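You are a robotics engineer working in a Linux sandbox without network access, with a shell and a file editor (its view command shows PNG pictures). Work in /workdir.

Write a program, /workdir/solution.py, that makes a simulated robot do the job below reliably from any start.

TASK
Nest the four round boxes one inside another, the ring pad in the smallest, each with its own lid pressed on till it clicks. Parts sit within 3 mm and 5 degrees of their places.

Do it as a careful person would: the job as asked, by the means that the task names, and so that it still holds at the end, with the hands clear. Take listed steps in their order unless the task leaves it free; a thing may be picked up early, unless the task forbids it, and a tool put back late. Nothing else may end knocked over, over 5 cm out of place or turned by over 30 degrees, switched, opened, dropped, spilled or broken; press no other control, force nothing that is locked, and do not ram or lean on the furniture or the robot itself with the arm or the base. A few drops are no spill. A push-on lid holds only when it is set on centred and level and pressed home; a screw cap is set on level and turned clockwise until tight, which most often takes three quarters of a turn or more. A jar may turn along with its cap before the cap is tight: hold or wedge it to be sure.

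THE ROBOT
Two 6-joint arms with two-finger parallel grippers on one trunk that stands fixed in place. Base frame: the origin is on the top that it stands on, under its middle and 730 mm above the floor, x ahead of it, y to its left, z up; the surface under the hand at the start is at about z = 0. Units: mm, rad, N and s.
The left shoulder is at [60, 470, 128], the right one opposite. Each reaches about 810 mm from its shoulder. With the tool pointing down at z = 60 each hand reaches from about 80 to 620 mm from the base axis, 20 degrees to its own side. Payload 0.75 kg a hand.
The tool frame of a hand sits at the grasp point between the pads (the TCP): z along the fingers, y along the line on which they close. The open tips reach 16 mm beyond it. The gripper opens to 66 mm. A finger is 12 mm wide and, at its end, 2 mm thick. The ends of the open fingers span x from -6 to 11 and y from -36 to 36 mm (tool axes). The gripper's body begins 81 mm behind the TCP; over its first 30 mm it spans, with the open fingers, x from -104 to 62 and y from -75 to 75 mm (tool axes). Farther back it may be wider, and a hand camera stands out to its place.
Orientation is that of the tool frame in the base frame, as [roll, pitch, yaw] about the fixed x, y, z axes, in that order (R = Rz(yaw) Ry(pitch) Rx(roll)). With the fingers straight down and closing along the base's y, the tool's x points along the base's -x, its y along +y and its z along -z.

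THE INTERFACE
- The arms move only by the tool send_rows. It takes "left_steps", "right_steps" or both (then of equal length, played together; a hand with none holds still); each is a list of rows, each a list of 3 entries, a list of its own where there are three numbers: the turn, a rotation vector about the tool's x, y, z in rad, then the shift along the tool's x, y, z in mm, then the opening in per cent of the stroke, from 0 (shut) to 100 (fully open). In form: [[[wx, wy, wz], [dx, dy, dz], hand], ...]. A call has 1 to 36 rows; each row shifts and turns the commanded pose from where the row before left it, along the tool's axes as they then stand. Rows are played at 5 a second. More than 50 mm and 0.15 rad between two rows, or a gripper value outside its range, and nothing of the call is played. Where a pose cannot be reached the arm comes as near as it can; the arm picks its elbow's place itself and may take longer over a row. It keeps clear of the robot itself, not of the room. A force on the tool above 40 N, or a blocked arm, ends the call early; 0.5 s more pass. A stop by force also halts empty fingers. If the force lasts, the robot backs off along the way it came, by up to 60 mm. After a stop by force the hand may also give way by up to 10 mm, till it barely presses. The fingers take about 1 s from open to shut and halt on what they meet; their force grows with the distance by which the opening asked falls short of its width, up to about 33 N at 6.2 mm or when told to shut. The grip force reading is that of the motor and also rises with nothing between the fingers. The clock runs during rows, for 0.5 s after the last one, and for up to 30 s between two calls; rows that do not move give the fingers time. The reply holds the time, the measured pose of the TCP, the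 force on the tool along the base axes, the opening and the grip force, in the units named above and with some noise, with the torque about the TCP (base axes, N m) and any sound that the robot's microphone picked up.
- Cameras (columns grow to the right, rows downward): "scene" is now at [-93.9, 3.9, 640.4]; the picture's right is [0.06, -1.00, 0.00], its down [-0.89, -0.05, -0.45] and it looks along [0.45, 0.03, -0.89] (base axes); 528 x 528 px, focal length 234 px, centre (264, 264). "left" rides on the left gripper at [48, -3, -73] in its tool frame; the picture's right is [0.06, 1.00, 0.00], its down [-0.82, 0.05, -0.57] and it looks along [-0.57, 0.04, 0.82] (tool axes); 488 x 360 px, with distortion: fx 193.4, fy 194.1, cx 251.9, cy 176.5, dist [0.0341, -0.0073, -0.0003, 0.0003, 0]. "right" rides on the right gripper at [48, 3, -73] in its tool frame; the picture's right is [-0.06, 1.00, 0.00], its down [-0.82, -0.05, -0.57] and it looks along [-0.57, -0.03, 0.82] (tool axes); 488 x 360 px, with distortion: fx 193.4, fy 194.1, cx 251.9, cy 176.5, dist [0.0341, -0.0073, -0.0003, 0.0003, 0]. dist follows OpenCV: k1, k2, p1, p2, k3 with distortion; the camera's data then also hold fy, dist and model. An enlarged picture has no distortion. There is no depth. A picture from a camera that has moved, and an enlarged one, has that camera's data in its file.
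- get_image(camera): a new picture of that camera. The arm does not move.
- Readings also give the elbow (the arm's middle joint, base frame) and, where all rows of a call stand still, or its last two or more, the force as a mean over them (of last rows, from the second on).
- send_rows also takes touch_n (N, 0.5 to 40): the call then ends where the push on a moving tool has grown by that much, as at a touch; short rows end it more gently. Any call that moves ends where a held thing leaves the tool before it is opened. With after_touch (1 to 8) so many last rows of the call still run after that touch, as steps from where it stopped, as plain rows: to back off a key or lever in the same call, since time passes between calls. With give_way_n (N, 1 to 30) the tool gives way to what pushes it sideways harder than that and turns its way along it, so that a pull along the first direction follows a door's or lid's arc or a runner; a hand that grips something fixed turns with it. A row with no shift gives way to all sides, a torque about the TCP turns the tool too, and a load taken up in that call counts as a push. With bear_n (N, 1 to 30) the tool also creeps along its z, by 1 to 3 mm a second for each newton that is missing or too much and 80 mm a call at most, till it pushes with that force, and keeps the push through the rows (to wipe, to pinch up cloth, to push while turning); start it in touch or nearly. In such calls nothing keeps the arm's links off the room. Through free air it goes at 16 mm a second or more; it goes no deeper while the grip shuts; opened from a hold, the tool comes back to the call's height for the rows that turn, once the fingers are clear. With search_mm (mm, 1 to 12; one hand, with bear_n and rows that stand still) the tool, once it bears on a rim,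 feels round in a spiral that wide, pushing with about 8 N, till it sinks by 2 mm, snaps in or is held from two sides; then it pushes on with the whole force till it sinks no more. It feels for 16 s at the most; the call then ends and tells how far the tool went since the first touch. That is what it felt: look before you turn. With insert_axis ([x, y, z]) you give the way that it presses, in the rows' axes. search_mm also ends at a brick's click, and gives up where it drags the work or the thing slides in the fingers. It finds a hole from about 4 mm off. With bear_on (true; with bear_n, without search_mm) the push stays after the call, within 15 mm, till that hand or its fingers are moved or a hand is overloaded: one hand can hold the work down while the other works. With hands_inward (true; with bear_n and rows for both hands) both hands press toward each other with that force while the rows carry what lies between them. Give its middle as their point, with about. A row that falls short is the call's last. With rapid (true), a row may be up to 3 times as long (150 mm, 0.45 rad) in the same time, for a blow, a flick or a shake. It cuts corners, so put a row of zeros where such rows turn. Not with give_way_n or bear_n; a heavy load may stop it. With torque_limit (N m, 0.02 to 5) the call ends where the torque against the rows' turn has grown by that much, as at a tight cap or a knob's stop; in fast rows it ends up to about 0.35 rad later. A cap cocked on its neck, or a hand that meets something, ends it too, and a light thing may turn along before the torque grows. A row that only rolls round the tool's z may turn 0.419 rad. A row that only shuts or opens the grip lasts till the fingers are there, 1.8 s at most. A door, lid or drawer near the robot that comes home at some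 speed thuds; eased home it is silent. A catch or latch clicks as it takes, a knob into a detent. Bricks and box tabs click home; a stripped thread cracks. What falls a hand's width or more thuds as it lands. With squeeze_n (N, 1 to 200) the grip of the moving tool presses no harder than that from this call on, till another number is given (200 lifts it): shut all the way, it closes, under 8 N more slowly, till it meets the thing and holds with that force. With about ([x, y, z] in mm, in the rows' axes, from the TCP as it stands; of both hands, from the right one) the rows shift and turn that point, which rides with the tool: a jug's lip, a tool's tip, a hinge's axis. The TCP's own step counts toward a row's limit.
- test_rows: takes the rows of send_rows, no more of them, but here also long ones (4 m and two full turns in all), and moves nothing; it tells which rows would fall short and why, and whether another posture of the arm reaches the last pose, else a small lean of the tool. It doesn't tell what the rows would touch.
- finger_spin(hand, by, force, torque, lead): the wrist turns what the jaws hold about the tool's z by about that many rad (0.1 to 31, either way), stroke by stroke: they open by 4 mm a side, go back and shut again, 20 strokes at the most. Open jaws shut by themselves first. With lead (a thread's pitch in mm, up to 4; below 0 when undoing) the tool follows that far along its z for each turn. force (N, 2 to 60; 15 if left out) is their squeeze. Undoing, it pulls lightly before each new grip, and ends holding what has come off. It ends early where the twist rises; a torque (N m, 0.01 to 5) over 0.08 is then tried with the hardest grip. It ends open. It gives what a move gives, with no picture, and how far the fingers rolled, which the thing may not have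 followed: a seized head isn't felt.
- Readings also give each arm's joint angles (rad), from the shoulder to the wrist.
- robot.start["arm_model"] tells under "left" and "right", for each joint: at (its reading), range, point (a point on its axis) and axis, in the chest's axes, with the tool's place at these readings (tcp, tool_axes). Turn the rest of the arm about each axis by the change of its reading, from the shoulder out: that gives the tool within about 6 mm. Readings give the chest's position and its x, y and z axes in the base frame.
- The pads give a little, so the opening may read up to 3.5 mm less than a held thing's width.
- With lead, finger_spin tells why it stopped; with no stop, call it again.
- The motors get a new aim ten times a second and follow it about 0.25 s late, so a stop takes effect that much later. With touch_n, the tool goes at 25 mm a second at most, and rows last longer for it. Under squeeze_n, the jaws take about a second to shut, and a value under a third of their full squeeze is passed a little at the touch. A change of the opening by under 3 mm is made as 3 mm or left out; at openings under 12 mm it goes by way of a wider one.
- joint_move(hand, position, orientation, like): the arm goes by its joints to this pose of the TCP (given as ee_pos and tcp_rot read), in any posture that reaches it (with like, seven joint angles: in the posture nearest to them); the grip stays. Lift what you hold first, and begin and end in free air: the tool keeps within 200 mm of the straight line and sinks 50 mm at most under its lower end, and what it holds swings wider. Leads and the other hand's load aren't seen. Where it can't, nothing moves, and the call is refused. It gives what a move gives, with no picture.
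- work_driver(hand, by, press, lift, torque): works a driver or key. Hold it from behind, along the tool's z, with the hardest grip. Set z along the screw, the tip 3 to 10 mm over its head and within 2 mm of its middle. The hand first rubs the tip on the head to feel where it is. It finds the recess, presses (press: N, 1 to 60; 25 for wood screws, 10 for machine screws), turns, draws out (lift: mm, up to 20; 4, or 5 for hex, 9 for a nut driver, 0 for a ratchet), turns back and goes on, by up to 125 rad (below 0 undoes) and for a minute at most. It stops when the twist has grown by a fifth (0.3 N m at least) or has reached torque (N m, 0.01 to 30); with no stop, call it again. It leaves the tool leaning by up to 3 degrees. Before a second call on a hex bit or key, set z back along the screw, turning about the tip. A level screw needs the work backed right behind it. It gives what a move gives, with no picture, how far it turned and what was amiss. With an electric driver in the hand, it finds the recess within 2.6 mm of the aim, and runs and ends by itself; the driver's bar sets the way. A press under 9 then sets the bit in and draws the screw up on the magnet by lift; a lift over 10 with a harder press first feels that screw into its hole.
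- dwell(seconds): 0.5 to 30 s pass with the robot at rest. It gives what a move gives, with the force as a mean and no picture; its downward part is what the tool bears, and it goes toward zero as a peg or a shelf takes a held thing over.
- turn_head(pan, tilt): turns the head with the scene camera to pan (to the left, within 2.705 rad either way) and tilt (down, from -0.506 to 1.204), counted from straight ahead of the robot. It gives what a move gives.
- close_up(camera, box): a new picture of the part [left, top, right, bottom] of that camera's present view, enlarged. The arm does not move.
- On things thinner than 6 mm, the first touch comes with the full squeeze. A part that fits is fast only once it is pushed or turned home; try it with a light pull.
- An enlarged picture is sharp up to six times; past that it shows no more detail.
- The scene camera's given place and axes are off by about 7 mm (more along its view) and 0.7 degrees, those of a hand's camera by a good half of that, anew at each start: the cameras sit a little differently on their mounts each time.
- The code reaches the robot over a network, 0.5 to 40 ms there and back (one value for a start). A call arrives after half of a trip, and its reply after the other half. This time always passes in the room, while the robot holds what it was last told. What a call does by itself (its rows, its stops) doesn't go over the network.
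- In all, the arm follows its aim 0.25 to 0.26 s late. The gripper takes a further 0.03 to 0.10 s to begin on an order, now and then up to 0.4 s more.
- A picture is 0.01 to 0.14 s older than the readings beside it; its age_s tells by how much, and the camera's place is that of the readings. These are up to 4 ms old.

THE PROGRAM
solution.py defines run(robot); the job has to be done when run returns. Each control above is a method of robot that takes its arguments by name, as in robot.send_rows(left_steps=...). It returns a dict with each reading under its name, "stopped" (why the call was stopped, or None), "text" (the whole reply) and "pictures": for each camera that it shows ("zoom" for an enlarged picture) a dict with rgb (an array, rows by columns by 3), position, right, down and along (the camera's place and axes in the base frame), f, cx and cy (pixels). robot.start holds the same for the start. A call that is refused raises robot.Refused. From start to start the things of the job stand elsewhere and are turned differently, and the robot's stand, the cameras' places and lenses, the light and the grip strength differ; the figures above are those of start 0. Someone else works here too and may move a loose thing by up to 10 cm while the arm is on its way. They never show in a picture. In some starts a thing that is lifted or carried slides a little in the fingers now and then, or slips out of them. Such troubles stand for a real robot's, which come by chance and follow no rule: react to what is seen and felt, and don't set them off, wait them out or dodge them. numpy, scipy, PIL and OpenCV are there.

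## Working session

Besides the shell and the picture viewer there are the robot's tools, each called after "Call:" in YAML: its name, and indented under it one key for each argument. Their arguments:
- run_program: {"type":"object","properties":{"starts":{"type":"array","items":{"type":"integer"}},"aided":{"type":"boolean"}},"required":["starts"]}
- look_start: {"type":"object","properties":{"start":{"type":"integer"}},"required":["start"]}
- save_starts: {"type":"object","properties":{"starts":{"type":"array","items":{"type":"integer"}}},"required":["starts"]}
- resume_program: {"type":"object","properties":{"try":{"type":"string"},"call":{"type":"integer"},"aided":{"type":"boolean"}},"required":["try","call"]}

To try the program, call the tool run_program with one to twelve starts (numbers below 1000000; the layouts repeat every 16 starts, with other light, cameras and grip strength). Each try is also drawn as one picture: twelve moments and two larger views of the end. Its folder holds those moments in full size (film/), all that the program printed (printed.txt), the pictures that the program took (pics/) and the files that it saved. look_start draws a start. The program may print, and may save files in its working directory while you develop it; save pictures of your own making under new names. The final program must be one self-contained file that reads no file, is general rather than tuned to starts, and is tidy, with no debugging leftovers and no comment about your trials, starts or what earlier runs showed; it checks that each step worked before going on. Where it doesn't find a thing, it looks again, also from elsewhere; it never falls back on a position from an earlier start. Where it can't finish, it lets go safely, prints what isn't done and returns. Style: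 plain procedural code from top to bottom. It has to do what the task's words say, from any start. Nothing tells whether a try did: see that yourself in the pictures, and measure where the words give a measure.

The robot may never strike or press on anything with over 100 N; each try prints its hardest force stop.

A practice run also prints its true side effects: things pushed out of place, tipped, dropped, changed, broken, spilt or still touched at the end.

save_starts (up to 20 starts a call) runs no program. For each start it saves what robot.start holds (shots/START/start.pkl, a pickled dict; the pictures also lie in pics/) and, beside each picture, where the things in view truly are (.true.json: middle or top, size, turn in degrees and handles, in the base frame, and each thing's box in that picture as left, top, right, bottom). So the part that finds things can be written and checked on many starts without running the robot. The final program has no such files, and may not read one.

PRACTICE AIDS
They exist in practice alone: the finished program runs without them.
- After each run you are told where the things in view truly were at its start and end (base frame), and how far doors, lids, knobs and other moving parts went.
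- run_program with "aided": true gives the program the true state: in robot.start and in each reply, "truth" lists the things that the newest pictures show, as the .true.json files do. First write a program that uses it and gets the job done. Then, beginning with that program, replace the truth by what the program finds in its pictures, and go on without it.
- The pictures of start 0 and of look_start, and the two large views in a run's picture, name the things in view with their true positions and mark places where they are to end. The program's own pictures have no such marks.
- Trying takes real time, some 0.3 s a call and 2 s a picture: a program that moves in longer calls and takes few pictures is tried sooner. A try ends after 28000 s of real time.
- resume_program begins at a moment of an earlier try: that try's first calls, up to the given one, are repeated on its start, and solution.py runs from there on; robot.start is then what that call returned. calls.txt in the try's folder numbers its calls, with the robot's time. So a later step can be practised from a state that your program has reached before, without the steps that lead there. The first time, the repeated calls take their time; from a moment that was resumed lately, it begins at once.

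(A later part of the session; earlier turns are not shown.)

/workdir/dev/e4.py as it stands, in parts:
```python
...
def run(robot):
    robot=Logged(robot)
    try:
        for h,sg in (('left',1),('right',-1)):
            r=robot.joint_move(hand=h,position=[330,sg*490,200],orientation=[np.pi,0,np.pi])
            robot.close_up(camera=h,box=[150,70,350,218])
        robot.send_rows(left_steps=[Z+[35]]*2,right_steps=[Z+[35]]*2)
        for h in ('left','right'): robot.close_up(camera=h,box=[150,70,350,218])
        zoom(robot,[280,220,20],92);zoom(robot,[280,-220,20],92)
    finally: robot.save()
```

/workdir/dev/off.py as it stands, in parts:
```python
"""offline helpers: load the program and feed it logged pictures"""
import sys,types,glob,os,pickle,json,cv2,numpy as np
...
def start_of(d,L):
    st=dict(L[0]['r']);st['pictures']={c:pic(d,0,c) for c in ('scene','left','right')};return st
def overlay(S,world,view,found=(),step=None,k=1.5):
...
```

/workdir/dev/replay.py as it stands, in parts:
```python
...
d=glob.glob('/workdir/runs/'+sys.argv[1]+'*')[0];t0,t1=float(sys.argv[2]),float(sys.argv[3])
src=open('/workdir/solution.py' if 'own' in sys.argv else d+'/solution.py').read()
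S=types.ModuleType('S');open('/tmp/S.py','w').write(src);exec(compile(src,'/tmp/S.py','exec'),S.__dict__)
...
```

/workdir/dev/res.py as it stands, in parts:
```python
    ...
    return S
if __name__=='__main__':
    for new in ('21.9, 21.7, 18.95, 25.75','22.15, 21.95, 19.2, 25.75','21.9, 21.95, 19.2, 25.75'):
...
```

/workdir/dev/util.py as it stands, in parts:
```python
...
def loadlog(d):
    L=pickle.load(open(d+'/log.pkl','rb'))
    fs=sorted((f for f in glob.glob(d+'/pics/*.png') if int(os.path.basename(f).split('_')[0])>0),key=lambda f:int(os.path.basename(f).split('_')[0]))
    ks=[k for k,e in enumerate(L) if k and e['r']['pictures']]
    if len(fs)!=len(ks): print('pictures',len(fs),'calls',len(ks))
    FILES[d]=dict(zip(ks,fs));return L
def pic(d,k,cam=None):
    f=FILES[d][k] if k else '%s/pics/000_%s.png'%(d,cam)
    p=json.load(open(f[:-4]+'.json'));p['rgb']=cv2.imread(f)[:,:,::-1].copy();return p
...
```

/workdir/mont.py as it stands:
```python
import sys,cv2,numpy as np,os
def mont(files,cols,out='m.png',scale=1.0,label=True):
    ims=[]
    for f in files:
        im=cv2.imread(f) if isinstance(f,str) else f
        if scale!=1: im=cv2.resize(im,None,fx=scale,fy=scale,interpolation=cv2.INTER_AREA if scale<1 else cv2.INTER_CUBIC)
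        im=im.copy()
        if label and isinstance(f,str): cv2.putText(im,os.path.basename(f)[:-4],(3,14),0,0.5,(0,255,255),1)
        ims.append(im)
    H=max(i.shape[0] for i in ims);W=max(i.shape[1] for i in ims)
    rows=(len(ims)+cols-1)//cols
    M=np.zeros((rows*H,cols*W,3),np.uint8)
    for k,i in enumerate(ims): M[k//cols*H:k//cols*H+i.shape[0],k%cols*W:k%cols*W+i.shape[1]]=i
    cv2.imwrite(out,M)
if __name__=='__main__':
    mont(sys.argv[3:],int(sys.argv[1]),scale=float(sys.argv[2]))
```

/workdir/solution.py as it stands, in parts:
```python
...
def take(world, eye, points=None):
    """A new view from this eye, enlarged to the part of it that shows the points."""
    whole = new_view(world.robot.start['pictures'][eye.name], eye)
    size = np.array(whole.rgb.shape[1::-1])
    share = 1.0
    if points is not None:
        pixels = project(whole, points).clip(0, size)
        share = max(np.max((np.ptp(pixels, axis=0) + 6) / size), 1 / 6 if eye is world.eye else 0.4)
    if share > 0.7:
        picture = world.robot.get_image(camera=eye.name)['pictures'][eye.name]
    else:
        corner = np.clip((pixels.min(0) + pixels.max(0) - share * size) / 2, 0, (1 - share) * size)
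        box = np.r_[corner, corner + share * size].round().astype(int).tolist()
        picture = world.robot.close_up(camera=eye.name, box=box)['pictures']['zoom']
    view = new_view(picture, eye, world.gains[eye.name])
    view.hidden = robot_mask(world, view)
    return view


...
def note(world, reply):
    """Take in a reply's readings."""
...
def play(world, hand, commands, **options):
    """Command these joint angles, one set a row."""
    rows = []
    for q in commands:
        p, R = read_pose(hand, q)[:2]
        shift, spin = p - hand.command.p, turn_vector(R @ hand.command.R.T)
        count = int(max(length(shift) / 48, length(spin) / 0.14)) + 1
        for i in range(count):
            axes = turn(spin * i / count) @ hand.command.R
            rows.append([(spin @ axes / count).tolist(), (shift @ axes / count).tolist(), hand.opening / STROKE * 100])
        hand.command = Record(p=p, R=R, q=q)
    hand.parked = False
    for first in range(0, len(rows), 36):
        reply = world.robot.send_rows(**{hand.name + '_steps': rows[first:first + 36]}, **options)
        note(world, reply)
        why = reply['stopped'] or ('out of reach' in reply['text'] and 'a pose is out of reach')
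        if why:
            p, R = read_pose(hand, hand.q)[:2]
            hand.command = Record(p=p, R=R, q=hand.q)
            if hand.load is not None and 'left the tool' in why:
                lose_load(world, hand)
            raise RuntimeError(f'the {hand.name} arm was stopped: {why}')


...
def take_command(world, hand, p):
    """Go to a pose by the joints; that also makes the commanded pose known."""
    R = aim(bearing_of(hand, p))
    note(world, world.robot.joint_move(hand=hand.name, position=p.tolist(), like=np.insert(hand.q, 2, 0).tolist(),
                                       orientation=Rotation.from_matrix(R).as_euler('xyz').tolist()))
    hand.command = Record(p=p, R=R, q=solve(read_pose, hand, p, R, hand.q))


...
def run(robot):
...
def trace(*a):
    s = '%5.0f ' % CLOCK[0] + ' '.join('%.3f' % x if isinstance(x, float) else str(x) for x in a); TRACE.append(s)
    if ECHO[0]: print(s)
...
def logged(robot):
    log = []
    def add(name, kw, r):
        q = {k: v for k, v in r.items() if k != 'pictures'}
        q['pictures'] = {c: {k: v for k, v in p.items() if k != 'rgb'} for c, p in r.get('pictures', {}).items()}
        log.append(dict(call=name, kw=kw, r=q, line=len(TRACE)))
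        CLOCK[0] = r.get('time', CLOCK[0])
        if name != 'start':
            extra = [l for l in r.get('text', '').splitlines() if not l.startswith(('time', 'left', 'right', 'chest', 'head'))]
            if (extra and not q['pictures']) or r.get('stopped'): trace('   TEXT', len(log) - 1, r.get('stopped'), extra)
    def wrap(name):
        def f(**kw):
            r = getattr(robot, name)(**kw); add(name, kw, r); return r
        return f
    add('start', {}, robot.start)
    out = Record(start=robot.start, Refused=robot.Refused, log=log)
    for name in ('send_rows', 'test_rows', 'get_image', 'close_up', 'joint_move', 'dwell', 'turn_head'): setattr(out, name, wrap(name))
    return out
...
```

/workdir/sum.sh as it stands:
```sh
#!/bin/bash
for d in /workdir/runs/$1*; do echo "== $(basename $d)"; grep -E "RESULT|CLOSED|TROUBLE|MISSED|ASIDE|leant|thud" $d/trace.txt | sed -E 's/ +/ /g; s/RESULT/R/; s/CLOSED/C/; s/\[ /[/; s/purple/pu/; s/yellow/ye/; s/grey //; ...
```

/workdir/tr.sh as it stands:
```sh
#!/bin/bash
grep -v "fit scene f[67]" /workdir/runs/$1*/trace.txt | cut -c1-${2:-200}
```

```bash
cd /workdir; ./tr.sh 018_start57 200 | awk '$1>=57 && $1<=78' | grep -v "   fit"; cd dev; python3 replay.py 018_start57 63 85 >/dev/null
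```

```text
   57    move r [203.8 -96.4  51.8] short [0.2 0.2 0.1] [-0.1 -0.1 -0.3 -0.4 -0.7  1.6] F [-0.7  0.8 -1. ] st 407
   57    grey pad 101/102 [204.44 -95.42  39.11] axis [2. 4.] held [-0.   -0.13 12.6 ] [-89.  -2.]
   57    purple box 158/162 [204.25 -95.3    9.67] axis [1. 1.]
   60    move r [204.7 -95.9  36.7] short [-1.  -0.4  0.6] [ 1.1 -2.4  1.   2.5  2.6 -0.9] F [ 0.3 -0.6  0.2] st 401
   60 pad [  1.06   0.39 -11.24] 10.623
   64    move r [204.4 -95.4  75.1] short [ 0.4 -0.5  1.7] [ 0.5 -4.5  0.3 -3.8  2.4  6.4] F [ 0.8 -1.1 -3.5] st 415
   64    grey pad 58/86 [204.68 -95.19  18.18] axis [-16. -52.]
   64    purple box 264/273 [203.42 -95.58   9.61] axis [2. 1.]
   64 RESULT grey pad [1.26 0.4  5.57] 0.054
   70    move r [204.4 -94.5  51.3] short [-1.  -1.1  0.3] [ 1.5 -4.5  5.3 -0.4 -0.8  0.3] F [ 1.  -0.6 -0.8] st 406
   73    move r [204.1 -93.5  33.5] short [-0.7 -2.1 -3.4] [-0.5  3.7  7.2  0.8 -3.9 -3.4] F [1.4 3.6 6.7] st 399
   76    move r [204.5 -92.7  77.5] short [-0.3 -0.8  1. ] [-0.2 -5.2  3.8  0.7 -0.7 -1.7] F [2.6 5.6 0.5] st 416
   76    grey pad 2/80 [203.42 -95.58  15.61] axis [0. 0.]
   76    purple box 1/298 [203.43 -95.59   9.6 ] axis [2. 1.]
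   76 TROUBLE the grey pad is not where it should be
```

View /tmp/m.png

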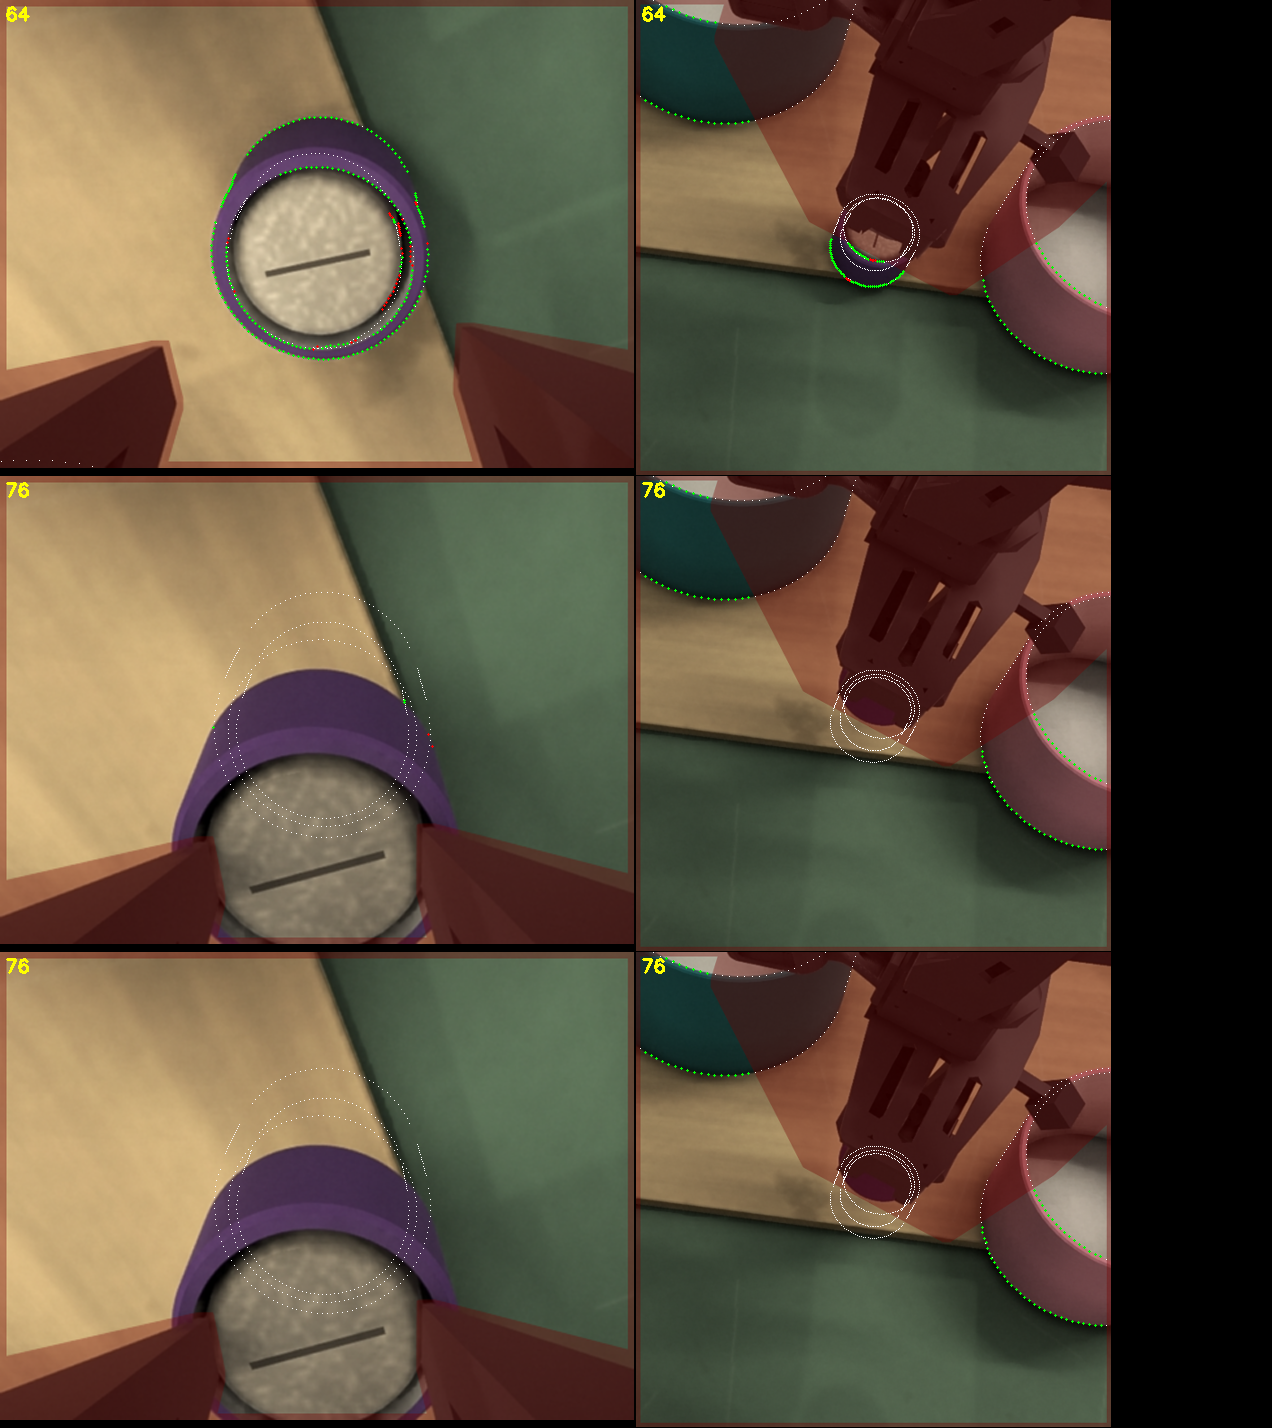

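```bash
cd /workdir; ./tr.sh 018_start48 200 | awk '$1>=70 && $1<=112' | grep -v "   move" | cut -c1-150; cd dev; python3 replay.py 018_start48 75 100 >/dev/null
```

```text
   70    fit right f486 teb:14/17 pib:40/48 pub:258/259 grp:60/60
   70    grey pad 60/60 [120.06 -97.07  11.86] axis [-30.  -2.]
   70    purple box 258/259 [118.87 -97.34  10.34] axis [1. 3.]
   70 RESULT grey pad [ 1.2   0.27 -1.47] 0.030
   70 STEP the lid on the purple box 0
   70 CHECKPOINT close_box_purple_0 call 46
   70 PICK purple lid right lean 0.349 side 0 bearings 0.943 1.414 cost 2.427
   76    fit right f488 yeb:33/34 pul:43/111
   76    purple lid 43/111 [404.71  10.85   8.03] axis [334. -56.]
   76 TROUBLE the purple lid is not where it should be
   84 STEP the lid on the purple box 1
   84 CHECKPOINT close_box_purple_1 call 53
   84 PICK purple lid right lean 0.349 side 0 bearings 0.941 1.412 cost 2.586
   91    fit right f488 yeb:32/33 pul:49/115
   91    purple lid 49/115 [405.37   9.5    8.96] axis [329. -44.]
   91 TROUBLE the purple lid is not where it should be
   99 STEP the lid on the purple box 2
   99 CHECKPOINT close_box_purple_2 call 60
   99 PICK purple lid left lean 0.262 side 0 bearings -1.715 -1.465 cost 2.573
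  106    fit left f488 teb:6/6 pul:115/157
  106    purple lid 115/157 [407.25   9.2    8.06] axis [-2. -9.]
  109    fit left f488 pul:116/133
  109    purple lid 116/133 [407.19   9.26   8.06] axis [ 2. -4.]
```

View /tmp/m.png

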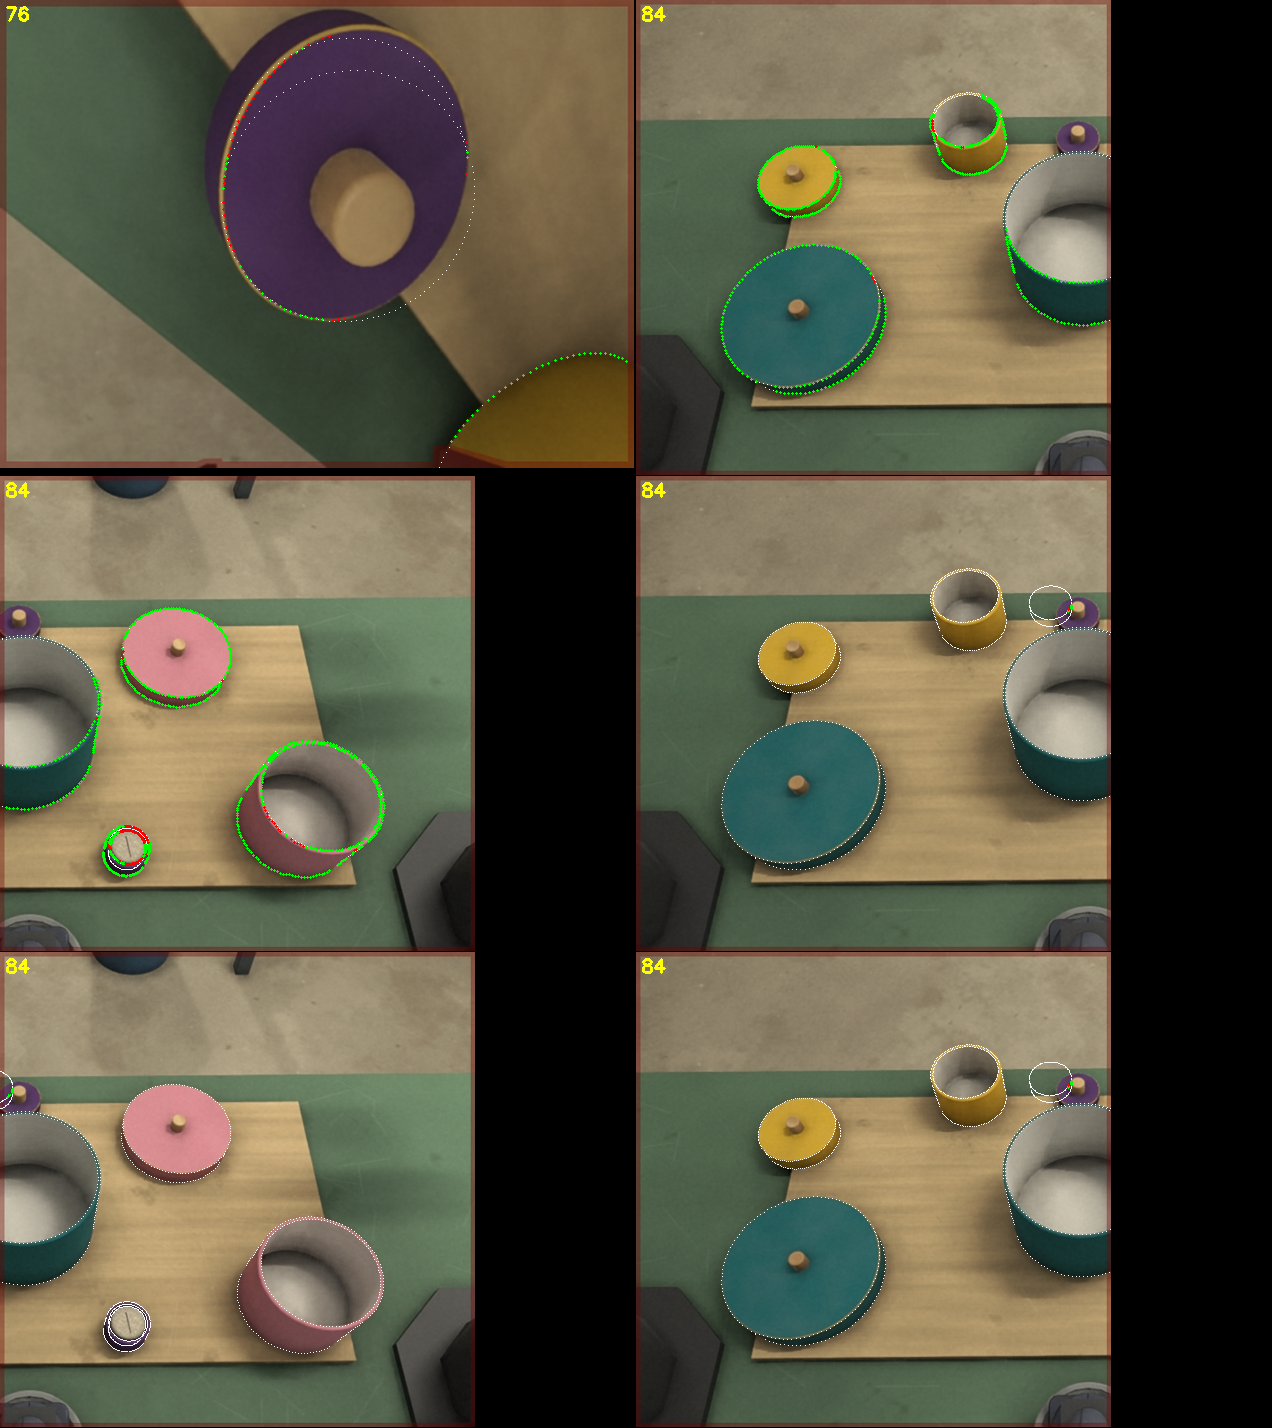

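```bash
cd /workdir/dev; cat > bench.py <<'E'
"""bench.py RUNGLOB t1 [draw t0] : open-loop replay of the current source on logged pictures; traces go to /tmp/bench/"""
import os;os.environ['OMP_NUM_THREADS']=os.environ['OPENBLAS_NUM_THREADS']='1'
from off import *
cv2.setNumThreads(1)
class Done(BaseException): pass
def sig(name,kw):
    if name!='send_rows': return (name,kw.get('hand'))
    h='left' if 'left_steps' in kw else 'right'
    return (h,round(kw[h+'_steps'][-1][2])>0 and round(kw[h+'_steps'][-1][2]/8),)
def go(d,t1=1e9,t0=None,src=None,edit=None):
    src=src or open('/workdir/solution.py').read()
    if edit: src=edit(src)
    S=types.ModuleType('S');exec(compile(src,'/workdir/solution.py','exec'),S.__dict__)
    L=loadlog(d);k=[0];last=[None,L[0]['r']];W=[None]
    nw=S.new_world
    def new_world(r): W[0]=nw(r);return W[0]
    S.new_world=new_world
    ispic=lambda i:L[i]['call'] in('get_image','close_up')
    def step():
        k[0]+=1
        if k[0]>=len(L) or L[k[0]]['r'].get('time',0)>t1+.5: raise Done
        if not ispic(k[0]): last[:]=sig(L[k[0]]['call'],L[k[0]]['kw']),L[k[0]]['r']
    def call(name):
        def f(**kw):
            if k[0]+1>=len(L): raise Done
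            if name in('get_image','close_up'):
                skipped=False
                while not ispic(k[0]+1):
                    step();skipped=True;S.note(W[0],last[1])
                    if k[0]+1>=len(L): raise Done
                step();e=L[k[0]]
                if e['kw']['camera']!=kw['camera']: S.trace('DIVERGED',k[0],kw,e['kw']);raise Done
                p=pic(d,k[0],next(iter(e['r']['pictures'])))
                return dict(e['r'],pictures={'zoom':p,kw['camera']:p})
            s=sig(name,kw);j=k[0]+1
            while j<len(L) and not ispic(j) and sig(L[j]['call'],L[j]['kw'])!=s: j+=1
            if j<len(L) and not ispic(j) and (j==k[0]+1 or s!=last[0]):
                while k[0]<j: step()
            elif s!=last[0] and not ispic(k[0]+1): step()
            return dict(last[1],pictures={})
        return f
    robot=types.SimpleNamespace(start=start_of(d,L),Refused=KeyError,**{n:call(n) for n in ('send_rows','test_rows','get_image','close_up','joint_move','dwell','turn_head')})
    ims=[]
    def draw(world,views,parts,found,step):
        if t0 is not None and S.CLOCK[0]>=t0-.5:
            for v in views:
                if HAND and v.eye.name=='scene': continue
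                im=overlay(S,world,v,found,step,k=1.3 if v.eye.name!='scene' else .9);cv2.putText(im,'%.0f %s'%(S.CLOCK[0],d[-2:]),(5,20),0,.6,(0,255,255),2)
                c=np.zeros((476,636,3),np.uint8);c[:im.shape[0],:im.shape[1]]=im[:476,:636];ims.append(c)
    S.DRAW[0]=draw;S.save_logs=lambda r:None;S.checkpoint=lambda w,n:None;S.print=lambda *a:None
    os.chdir('/tmp')
    try: S.run(robot)
    except Done: pass
    S.ims=ims;S.world=W[0]
    return S
HAND='hand' in sys.argv
def show(ims,n=6):
    ims=ims[:n]
    while len(ims)%2: ims.append(ims[0]*0)
    cv2.imwrite('/tmp/m.png',np.vstack([np.hstack(ims[i:i+2]) for i in range(0,len(ims),2)]))
def one(a):
    d,t1=a;S=go(d,t1);os.makedirs('/tmp/bench/'+os.path.basename(d),exist_ok=True);open('/tmp/bench/%s/trace.txt'%os.path.basename(d),'w').write('\n'.join(S.TRACE)+'\n')
if __name__=='__main__':
    ds=sorted(d for g in sys.argv[1].split(',') for d in glob.glob('/workdir/runs/'+g+'*'));t1=float(sys.argv[2])
    if len(sys.argv)>3:
        t0=float(sys.argv[3]);S=go(ds[0],t1,t0);show(S.ims)
        print('\n'.join(l[:170] for l in S.TRACE if float(l[:5])>=t0-.5 and ' move' not in l))
    else:
        import multiprocessing as mp
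        os.system('rm -rf /tmp/bench');mp.Pool(2).map(one,[(d,t1) for d in ds],1)
E
time python3 bench.py 018_start55 34 8
```

```text
   10 tips right 0.007 -0.004 [-2.15 -4.27 -2.59]
   13    fit scene f712 
   13    fit scene f712 teb:199/199
   13    fit scene f712 teb:198/198
   13    fit scene f712 pib:246/267
   13    fit scene f712 pib:237/267
   13    fit scene f712 yeb:170/188
   13    fit scene f712 yeb:175/187
   13    fit scene f712 pub:262/263
   13    fit scene f712 pub:261/262
   13    fit scene f712 tel:152/173
   13    fit scene f712 tel:152/173
   13    fit scene f712 pil:59/177
   13    fit scene f712 pil:160/177
   13    fit scene f712 yel:67/182
   13    fit scene f712 yel:167/183
   13    fit scene f712 pul:0/145
   13    fit scene f712 pul:0/145
   13    fit scene f712 pul:0/88
   13    fit scene f712 pul:0/88
   13    fit scene f712 pul:0/52
   13    fit scene f712 pul:0/52
   13    fit scene f712 grp:159/284
   13    fit scene f712 grp:155/282
   13    fit scene f712 grp:35/143
   13    fit scene f712 grp:37/143
   13    fit scene f712 grp:159/284
   13    fit scene f712 grp:109/290
   13    fit scene f712 grp:0/133
   13    fit scene f712 grp:0/133
   13    fit scene f712 grp:29/132
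   13    fit scene f712 grp:23/128
   13    fit scene f712 grp:17/47
   13    fit scene f712 grp:13/64
   13    fit scene f712 grp:23/24
   13    fit scene f712 grp:26/26
   20    fit left f193 teb:34/44 pib:9/31 yeb:14/17 pub:138/180 tel:94/150 yel:27/43 grp:20/101
   20    fit left f193 teb:34/44 pib:8/31 yeb:14/17 pub:138/180 tel:94/150 yel:26/43
   20    fit left f193 teb:31/44 pib:8/31 yeb:14/17 pub:136/179 tel:92/148 yel:27/43 grp:20/101
   20    fit left f193 teb:32/44 pib:8/31 yeb:13/17 pub:134/178 tel:92/148 yel:26/43
   20    fit left f193 teb:35/44 pib:9/31 yeb:14/17 pub:135/178 tel:94/150 yel:28/43 grp:21/101
   20    fit left f193 teb:36/44 pib:10/31 yeb:14/17 pub:135/178 tel:94/150 yel:28/43
   20    fit left f193 teb:32/44 pib:8/31 yeb:14/17 pub:137/179 tel:94/150 yel:27/43 grp:20/101
   20    fit left f193 teb:34/44 pib:8/31 yeb:14/17 pub:137/179 tel:94/150 yel:26/43
   20    fit left f193 teb:34/44 pib:8/31 yeb:14/17 pub:136/180 tel:94/150 yel:28/43 grp:21/101
   20    fit left f193 teb:35/44 pib:9/31 yeb:14/17 pub:135/179 tel:94/150 yel:28/43
   20 TROUBLE the left camera does not show the parts as the scene camera does
   30 tips left 0.102 0.013 [-0.36  0.67  0.86]
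   32 tips left 0.016 -0.005 [-0.43 -0.1   0.66]
   34 tips right 0.008 -0.004 [0. 0. 0.]
real	0m6.543s
user	0m6.281s
sys	0m0.248s
```

View /tmp/m.png

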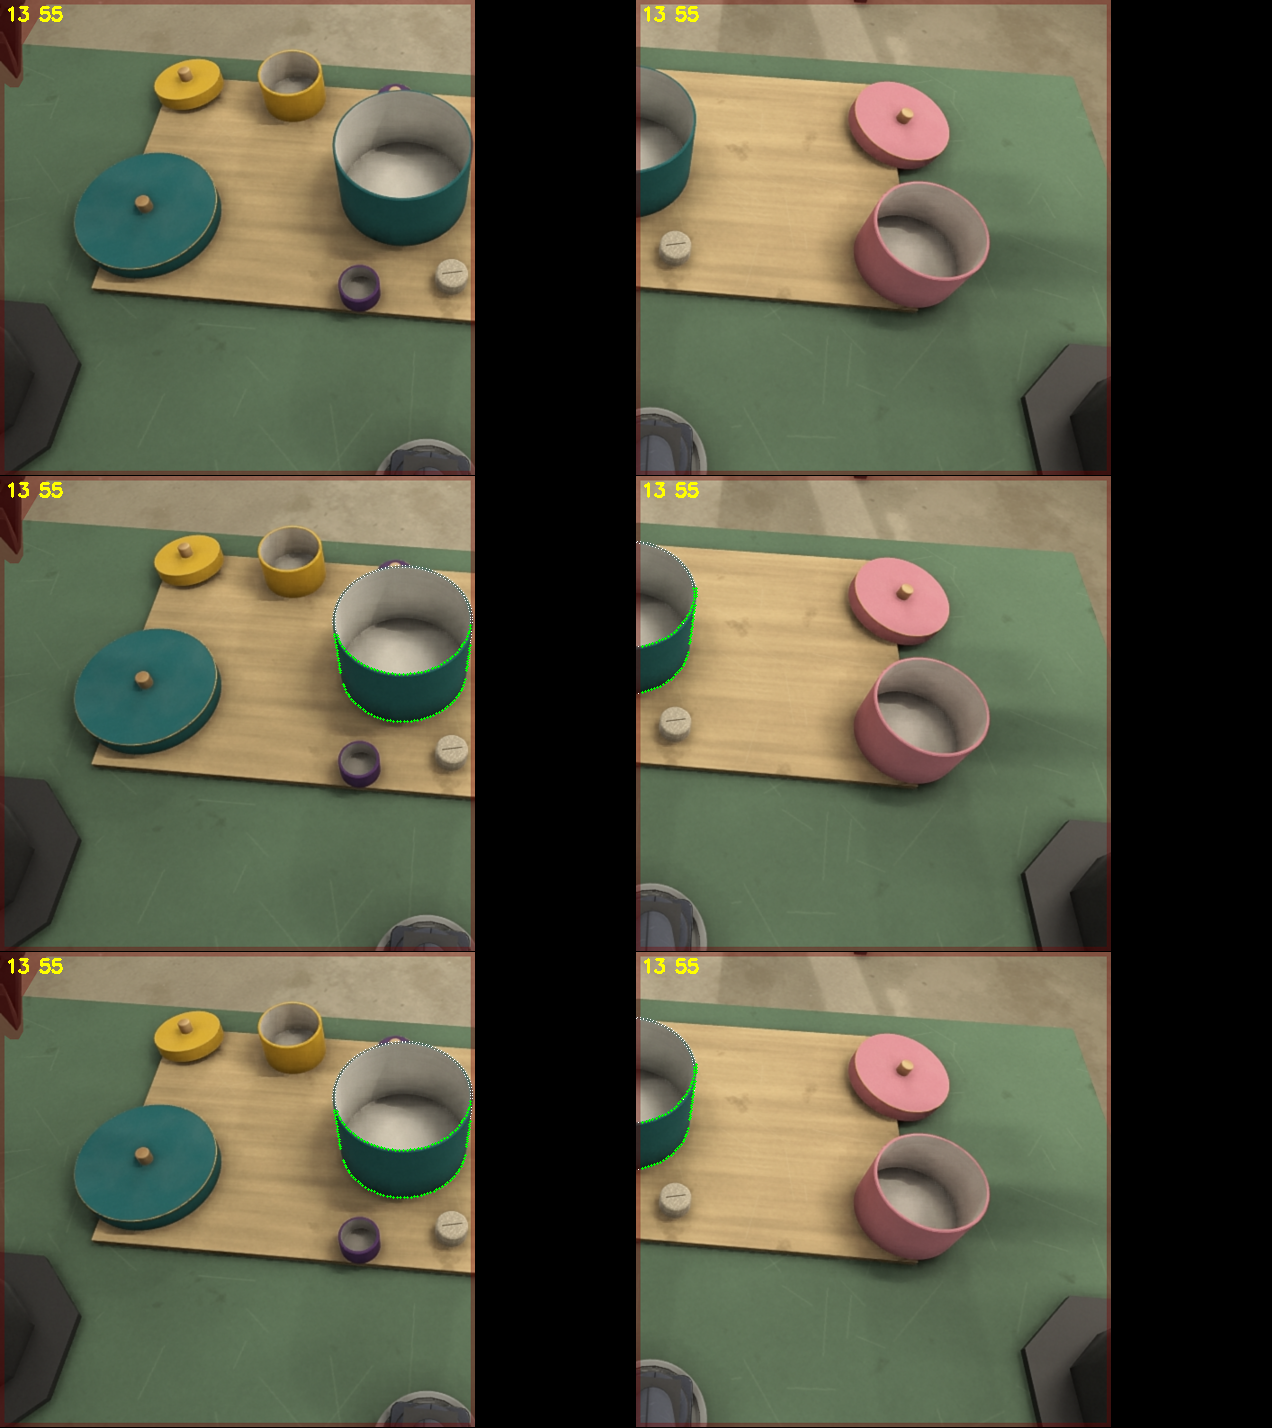

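```bash
cd /workdir/dev; python3 - <<'E'
import bench
from bench import *
bench.HAND=True
S=go('/workdir/runs/018_start55',113,19)
print(len(S.ims));show([S.ims[0]]+S.ims[10:13]+S.ims[-2:])
print('\n'.join(l[:170] for l in S.TRACE if float(l[:5])>=35 and ' move' not in l and 'fit scene' not in l))
E
```

```text
24
   38    fit left f193 teb:29/44 pib:10/30 yeb:16/22 pub:146/184 tel:94/148 yel:19/35 grp:22/94
   38    fit left f193 teb:29/44 pib:11/31 yeb:16/22 pub:147/185 tel:93/148 yel:19/35
   42    fit left f193 teb:71/82 pib:55/67 yeb:108/110 pub:99/127 pil:103/129
   52    fit right f193 teb:59/64 pib:57/60 pub:101/140 tel:136/159 pil:43/47 yel:19/35 grp:73/143
   56    fit right f193 teb:59/62 pib:45/47 yeb:8/14 pub:106/119 pil:120/133 grp:92/143
   56 STEP the ring pad in the purple box 0
   56 PICK grey pad right lean 0.175 side 0 bearings 0.954 1.314 cost 2.158
   61    fit right f488 teb:14/14 grp:114/140
   61    grey pad 114/140 [230.67  -9.68   9.84] axis [-6. -7.]
   63    fit right f488 teb:12/12 grp:112/142
   63    grey pad 112/142 [230.8   -9.5    9.74] axis [ -9. -14.]
   68 gap 33.500 of 35.100
   70    fit right f486 teb:30/30 pub:167/169 grp:82/105
   70    grey pad 82/105 [231.19  -8.58  39.97] axis [-15. -21.] held [ 2.69 -0.04 11.96] [-169.   -1.]
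   77    fit right f452 teb:25/27 pub:168/171 grp:74/106
   77    grey pad 74/106 [206.47  88.28  71.34] axis [-1. -1.] held [ 2.85  0.06 11.98] [-166.   -1.]
   77    purple box 168/171 [206.71  88.44   9.99] axis [0. 1.]
   80    fit right f476 teb:11/14 pub:141/142 grp:79/107
   80    grey pad 79/107 [207.02  87.09  48.69] axis [0. 5.] held [ 2.88  0.02 11.91] [-166.   -1.]
   80    purple box 141/142 [207.05  88.5    9.99] axis [1. 2.]
   82    fit right f488 teb:3/3 pub:139/140 grp:72/72
   82    grey pad 72/72 [206.6   87.63  36.66] axis [2. 5.] held [ 3.    0.01 11.81] [-165.   -1.]
   82    purple box 139/140 [206.83  88.47  10.  ] axis [1. 2.]
   92 pad [  0.01   0.17 -10.56] 9.785
   96    fit right f488 teb:21/23 pub:260/262 grp:59/72
   96    grey pad 59/72 [206.73  88.43  12.58] axis [ 9. -7.]
   96    purple box 260/262 [207.21  88.54  10.01] axis [1. 3.]
   96 RESULT grey pad [-0.48 -0.11 -0.42] 0.012
   96 STEP the lid on the purple box 0
  104 PICK purple lid left lean 0.262 side 0 bearings -1.796 -1.203 cost 2.817
  111    fit left f488 teb:19/19 pul:0/149
  111    fit left f488 teb:19/19
  111    purple lid 0/149 [480.84  79.19   9.01] axis [0. 0.]
  111 TROUBLE the purple lid is not where it should be
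```

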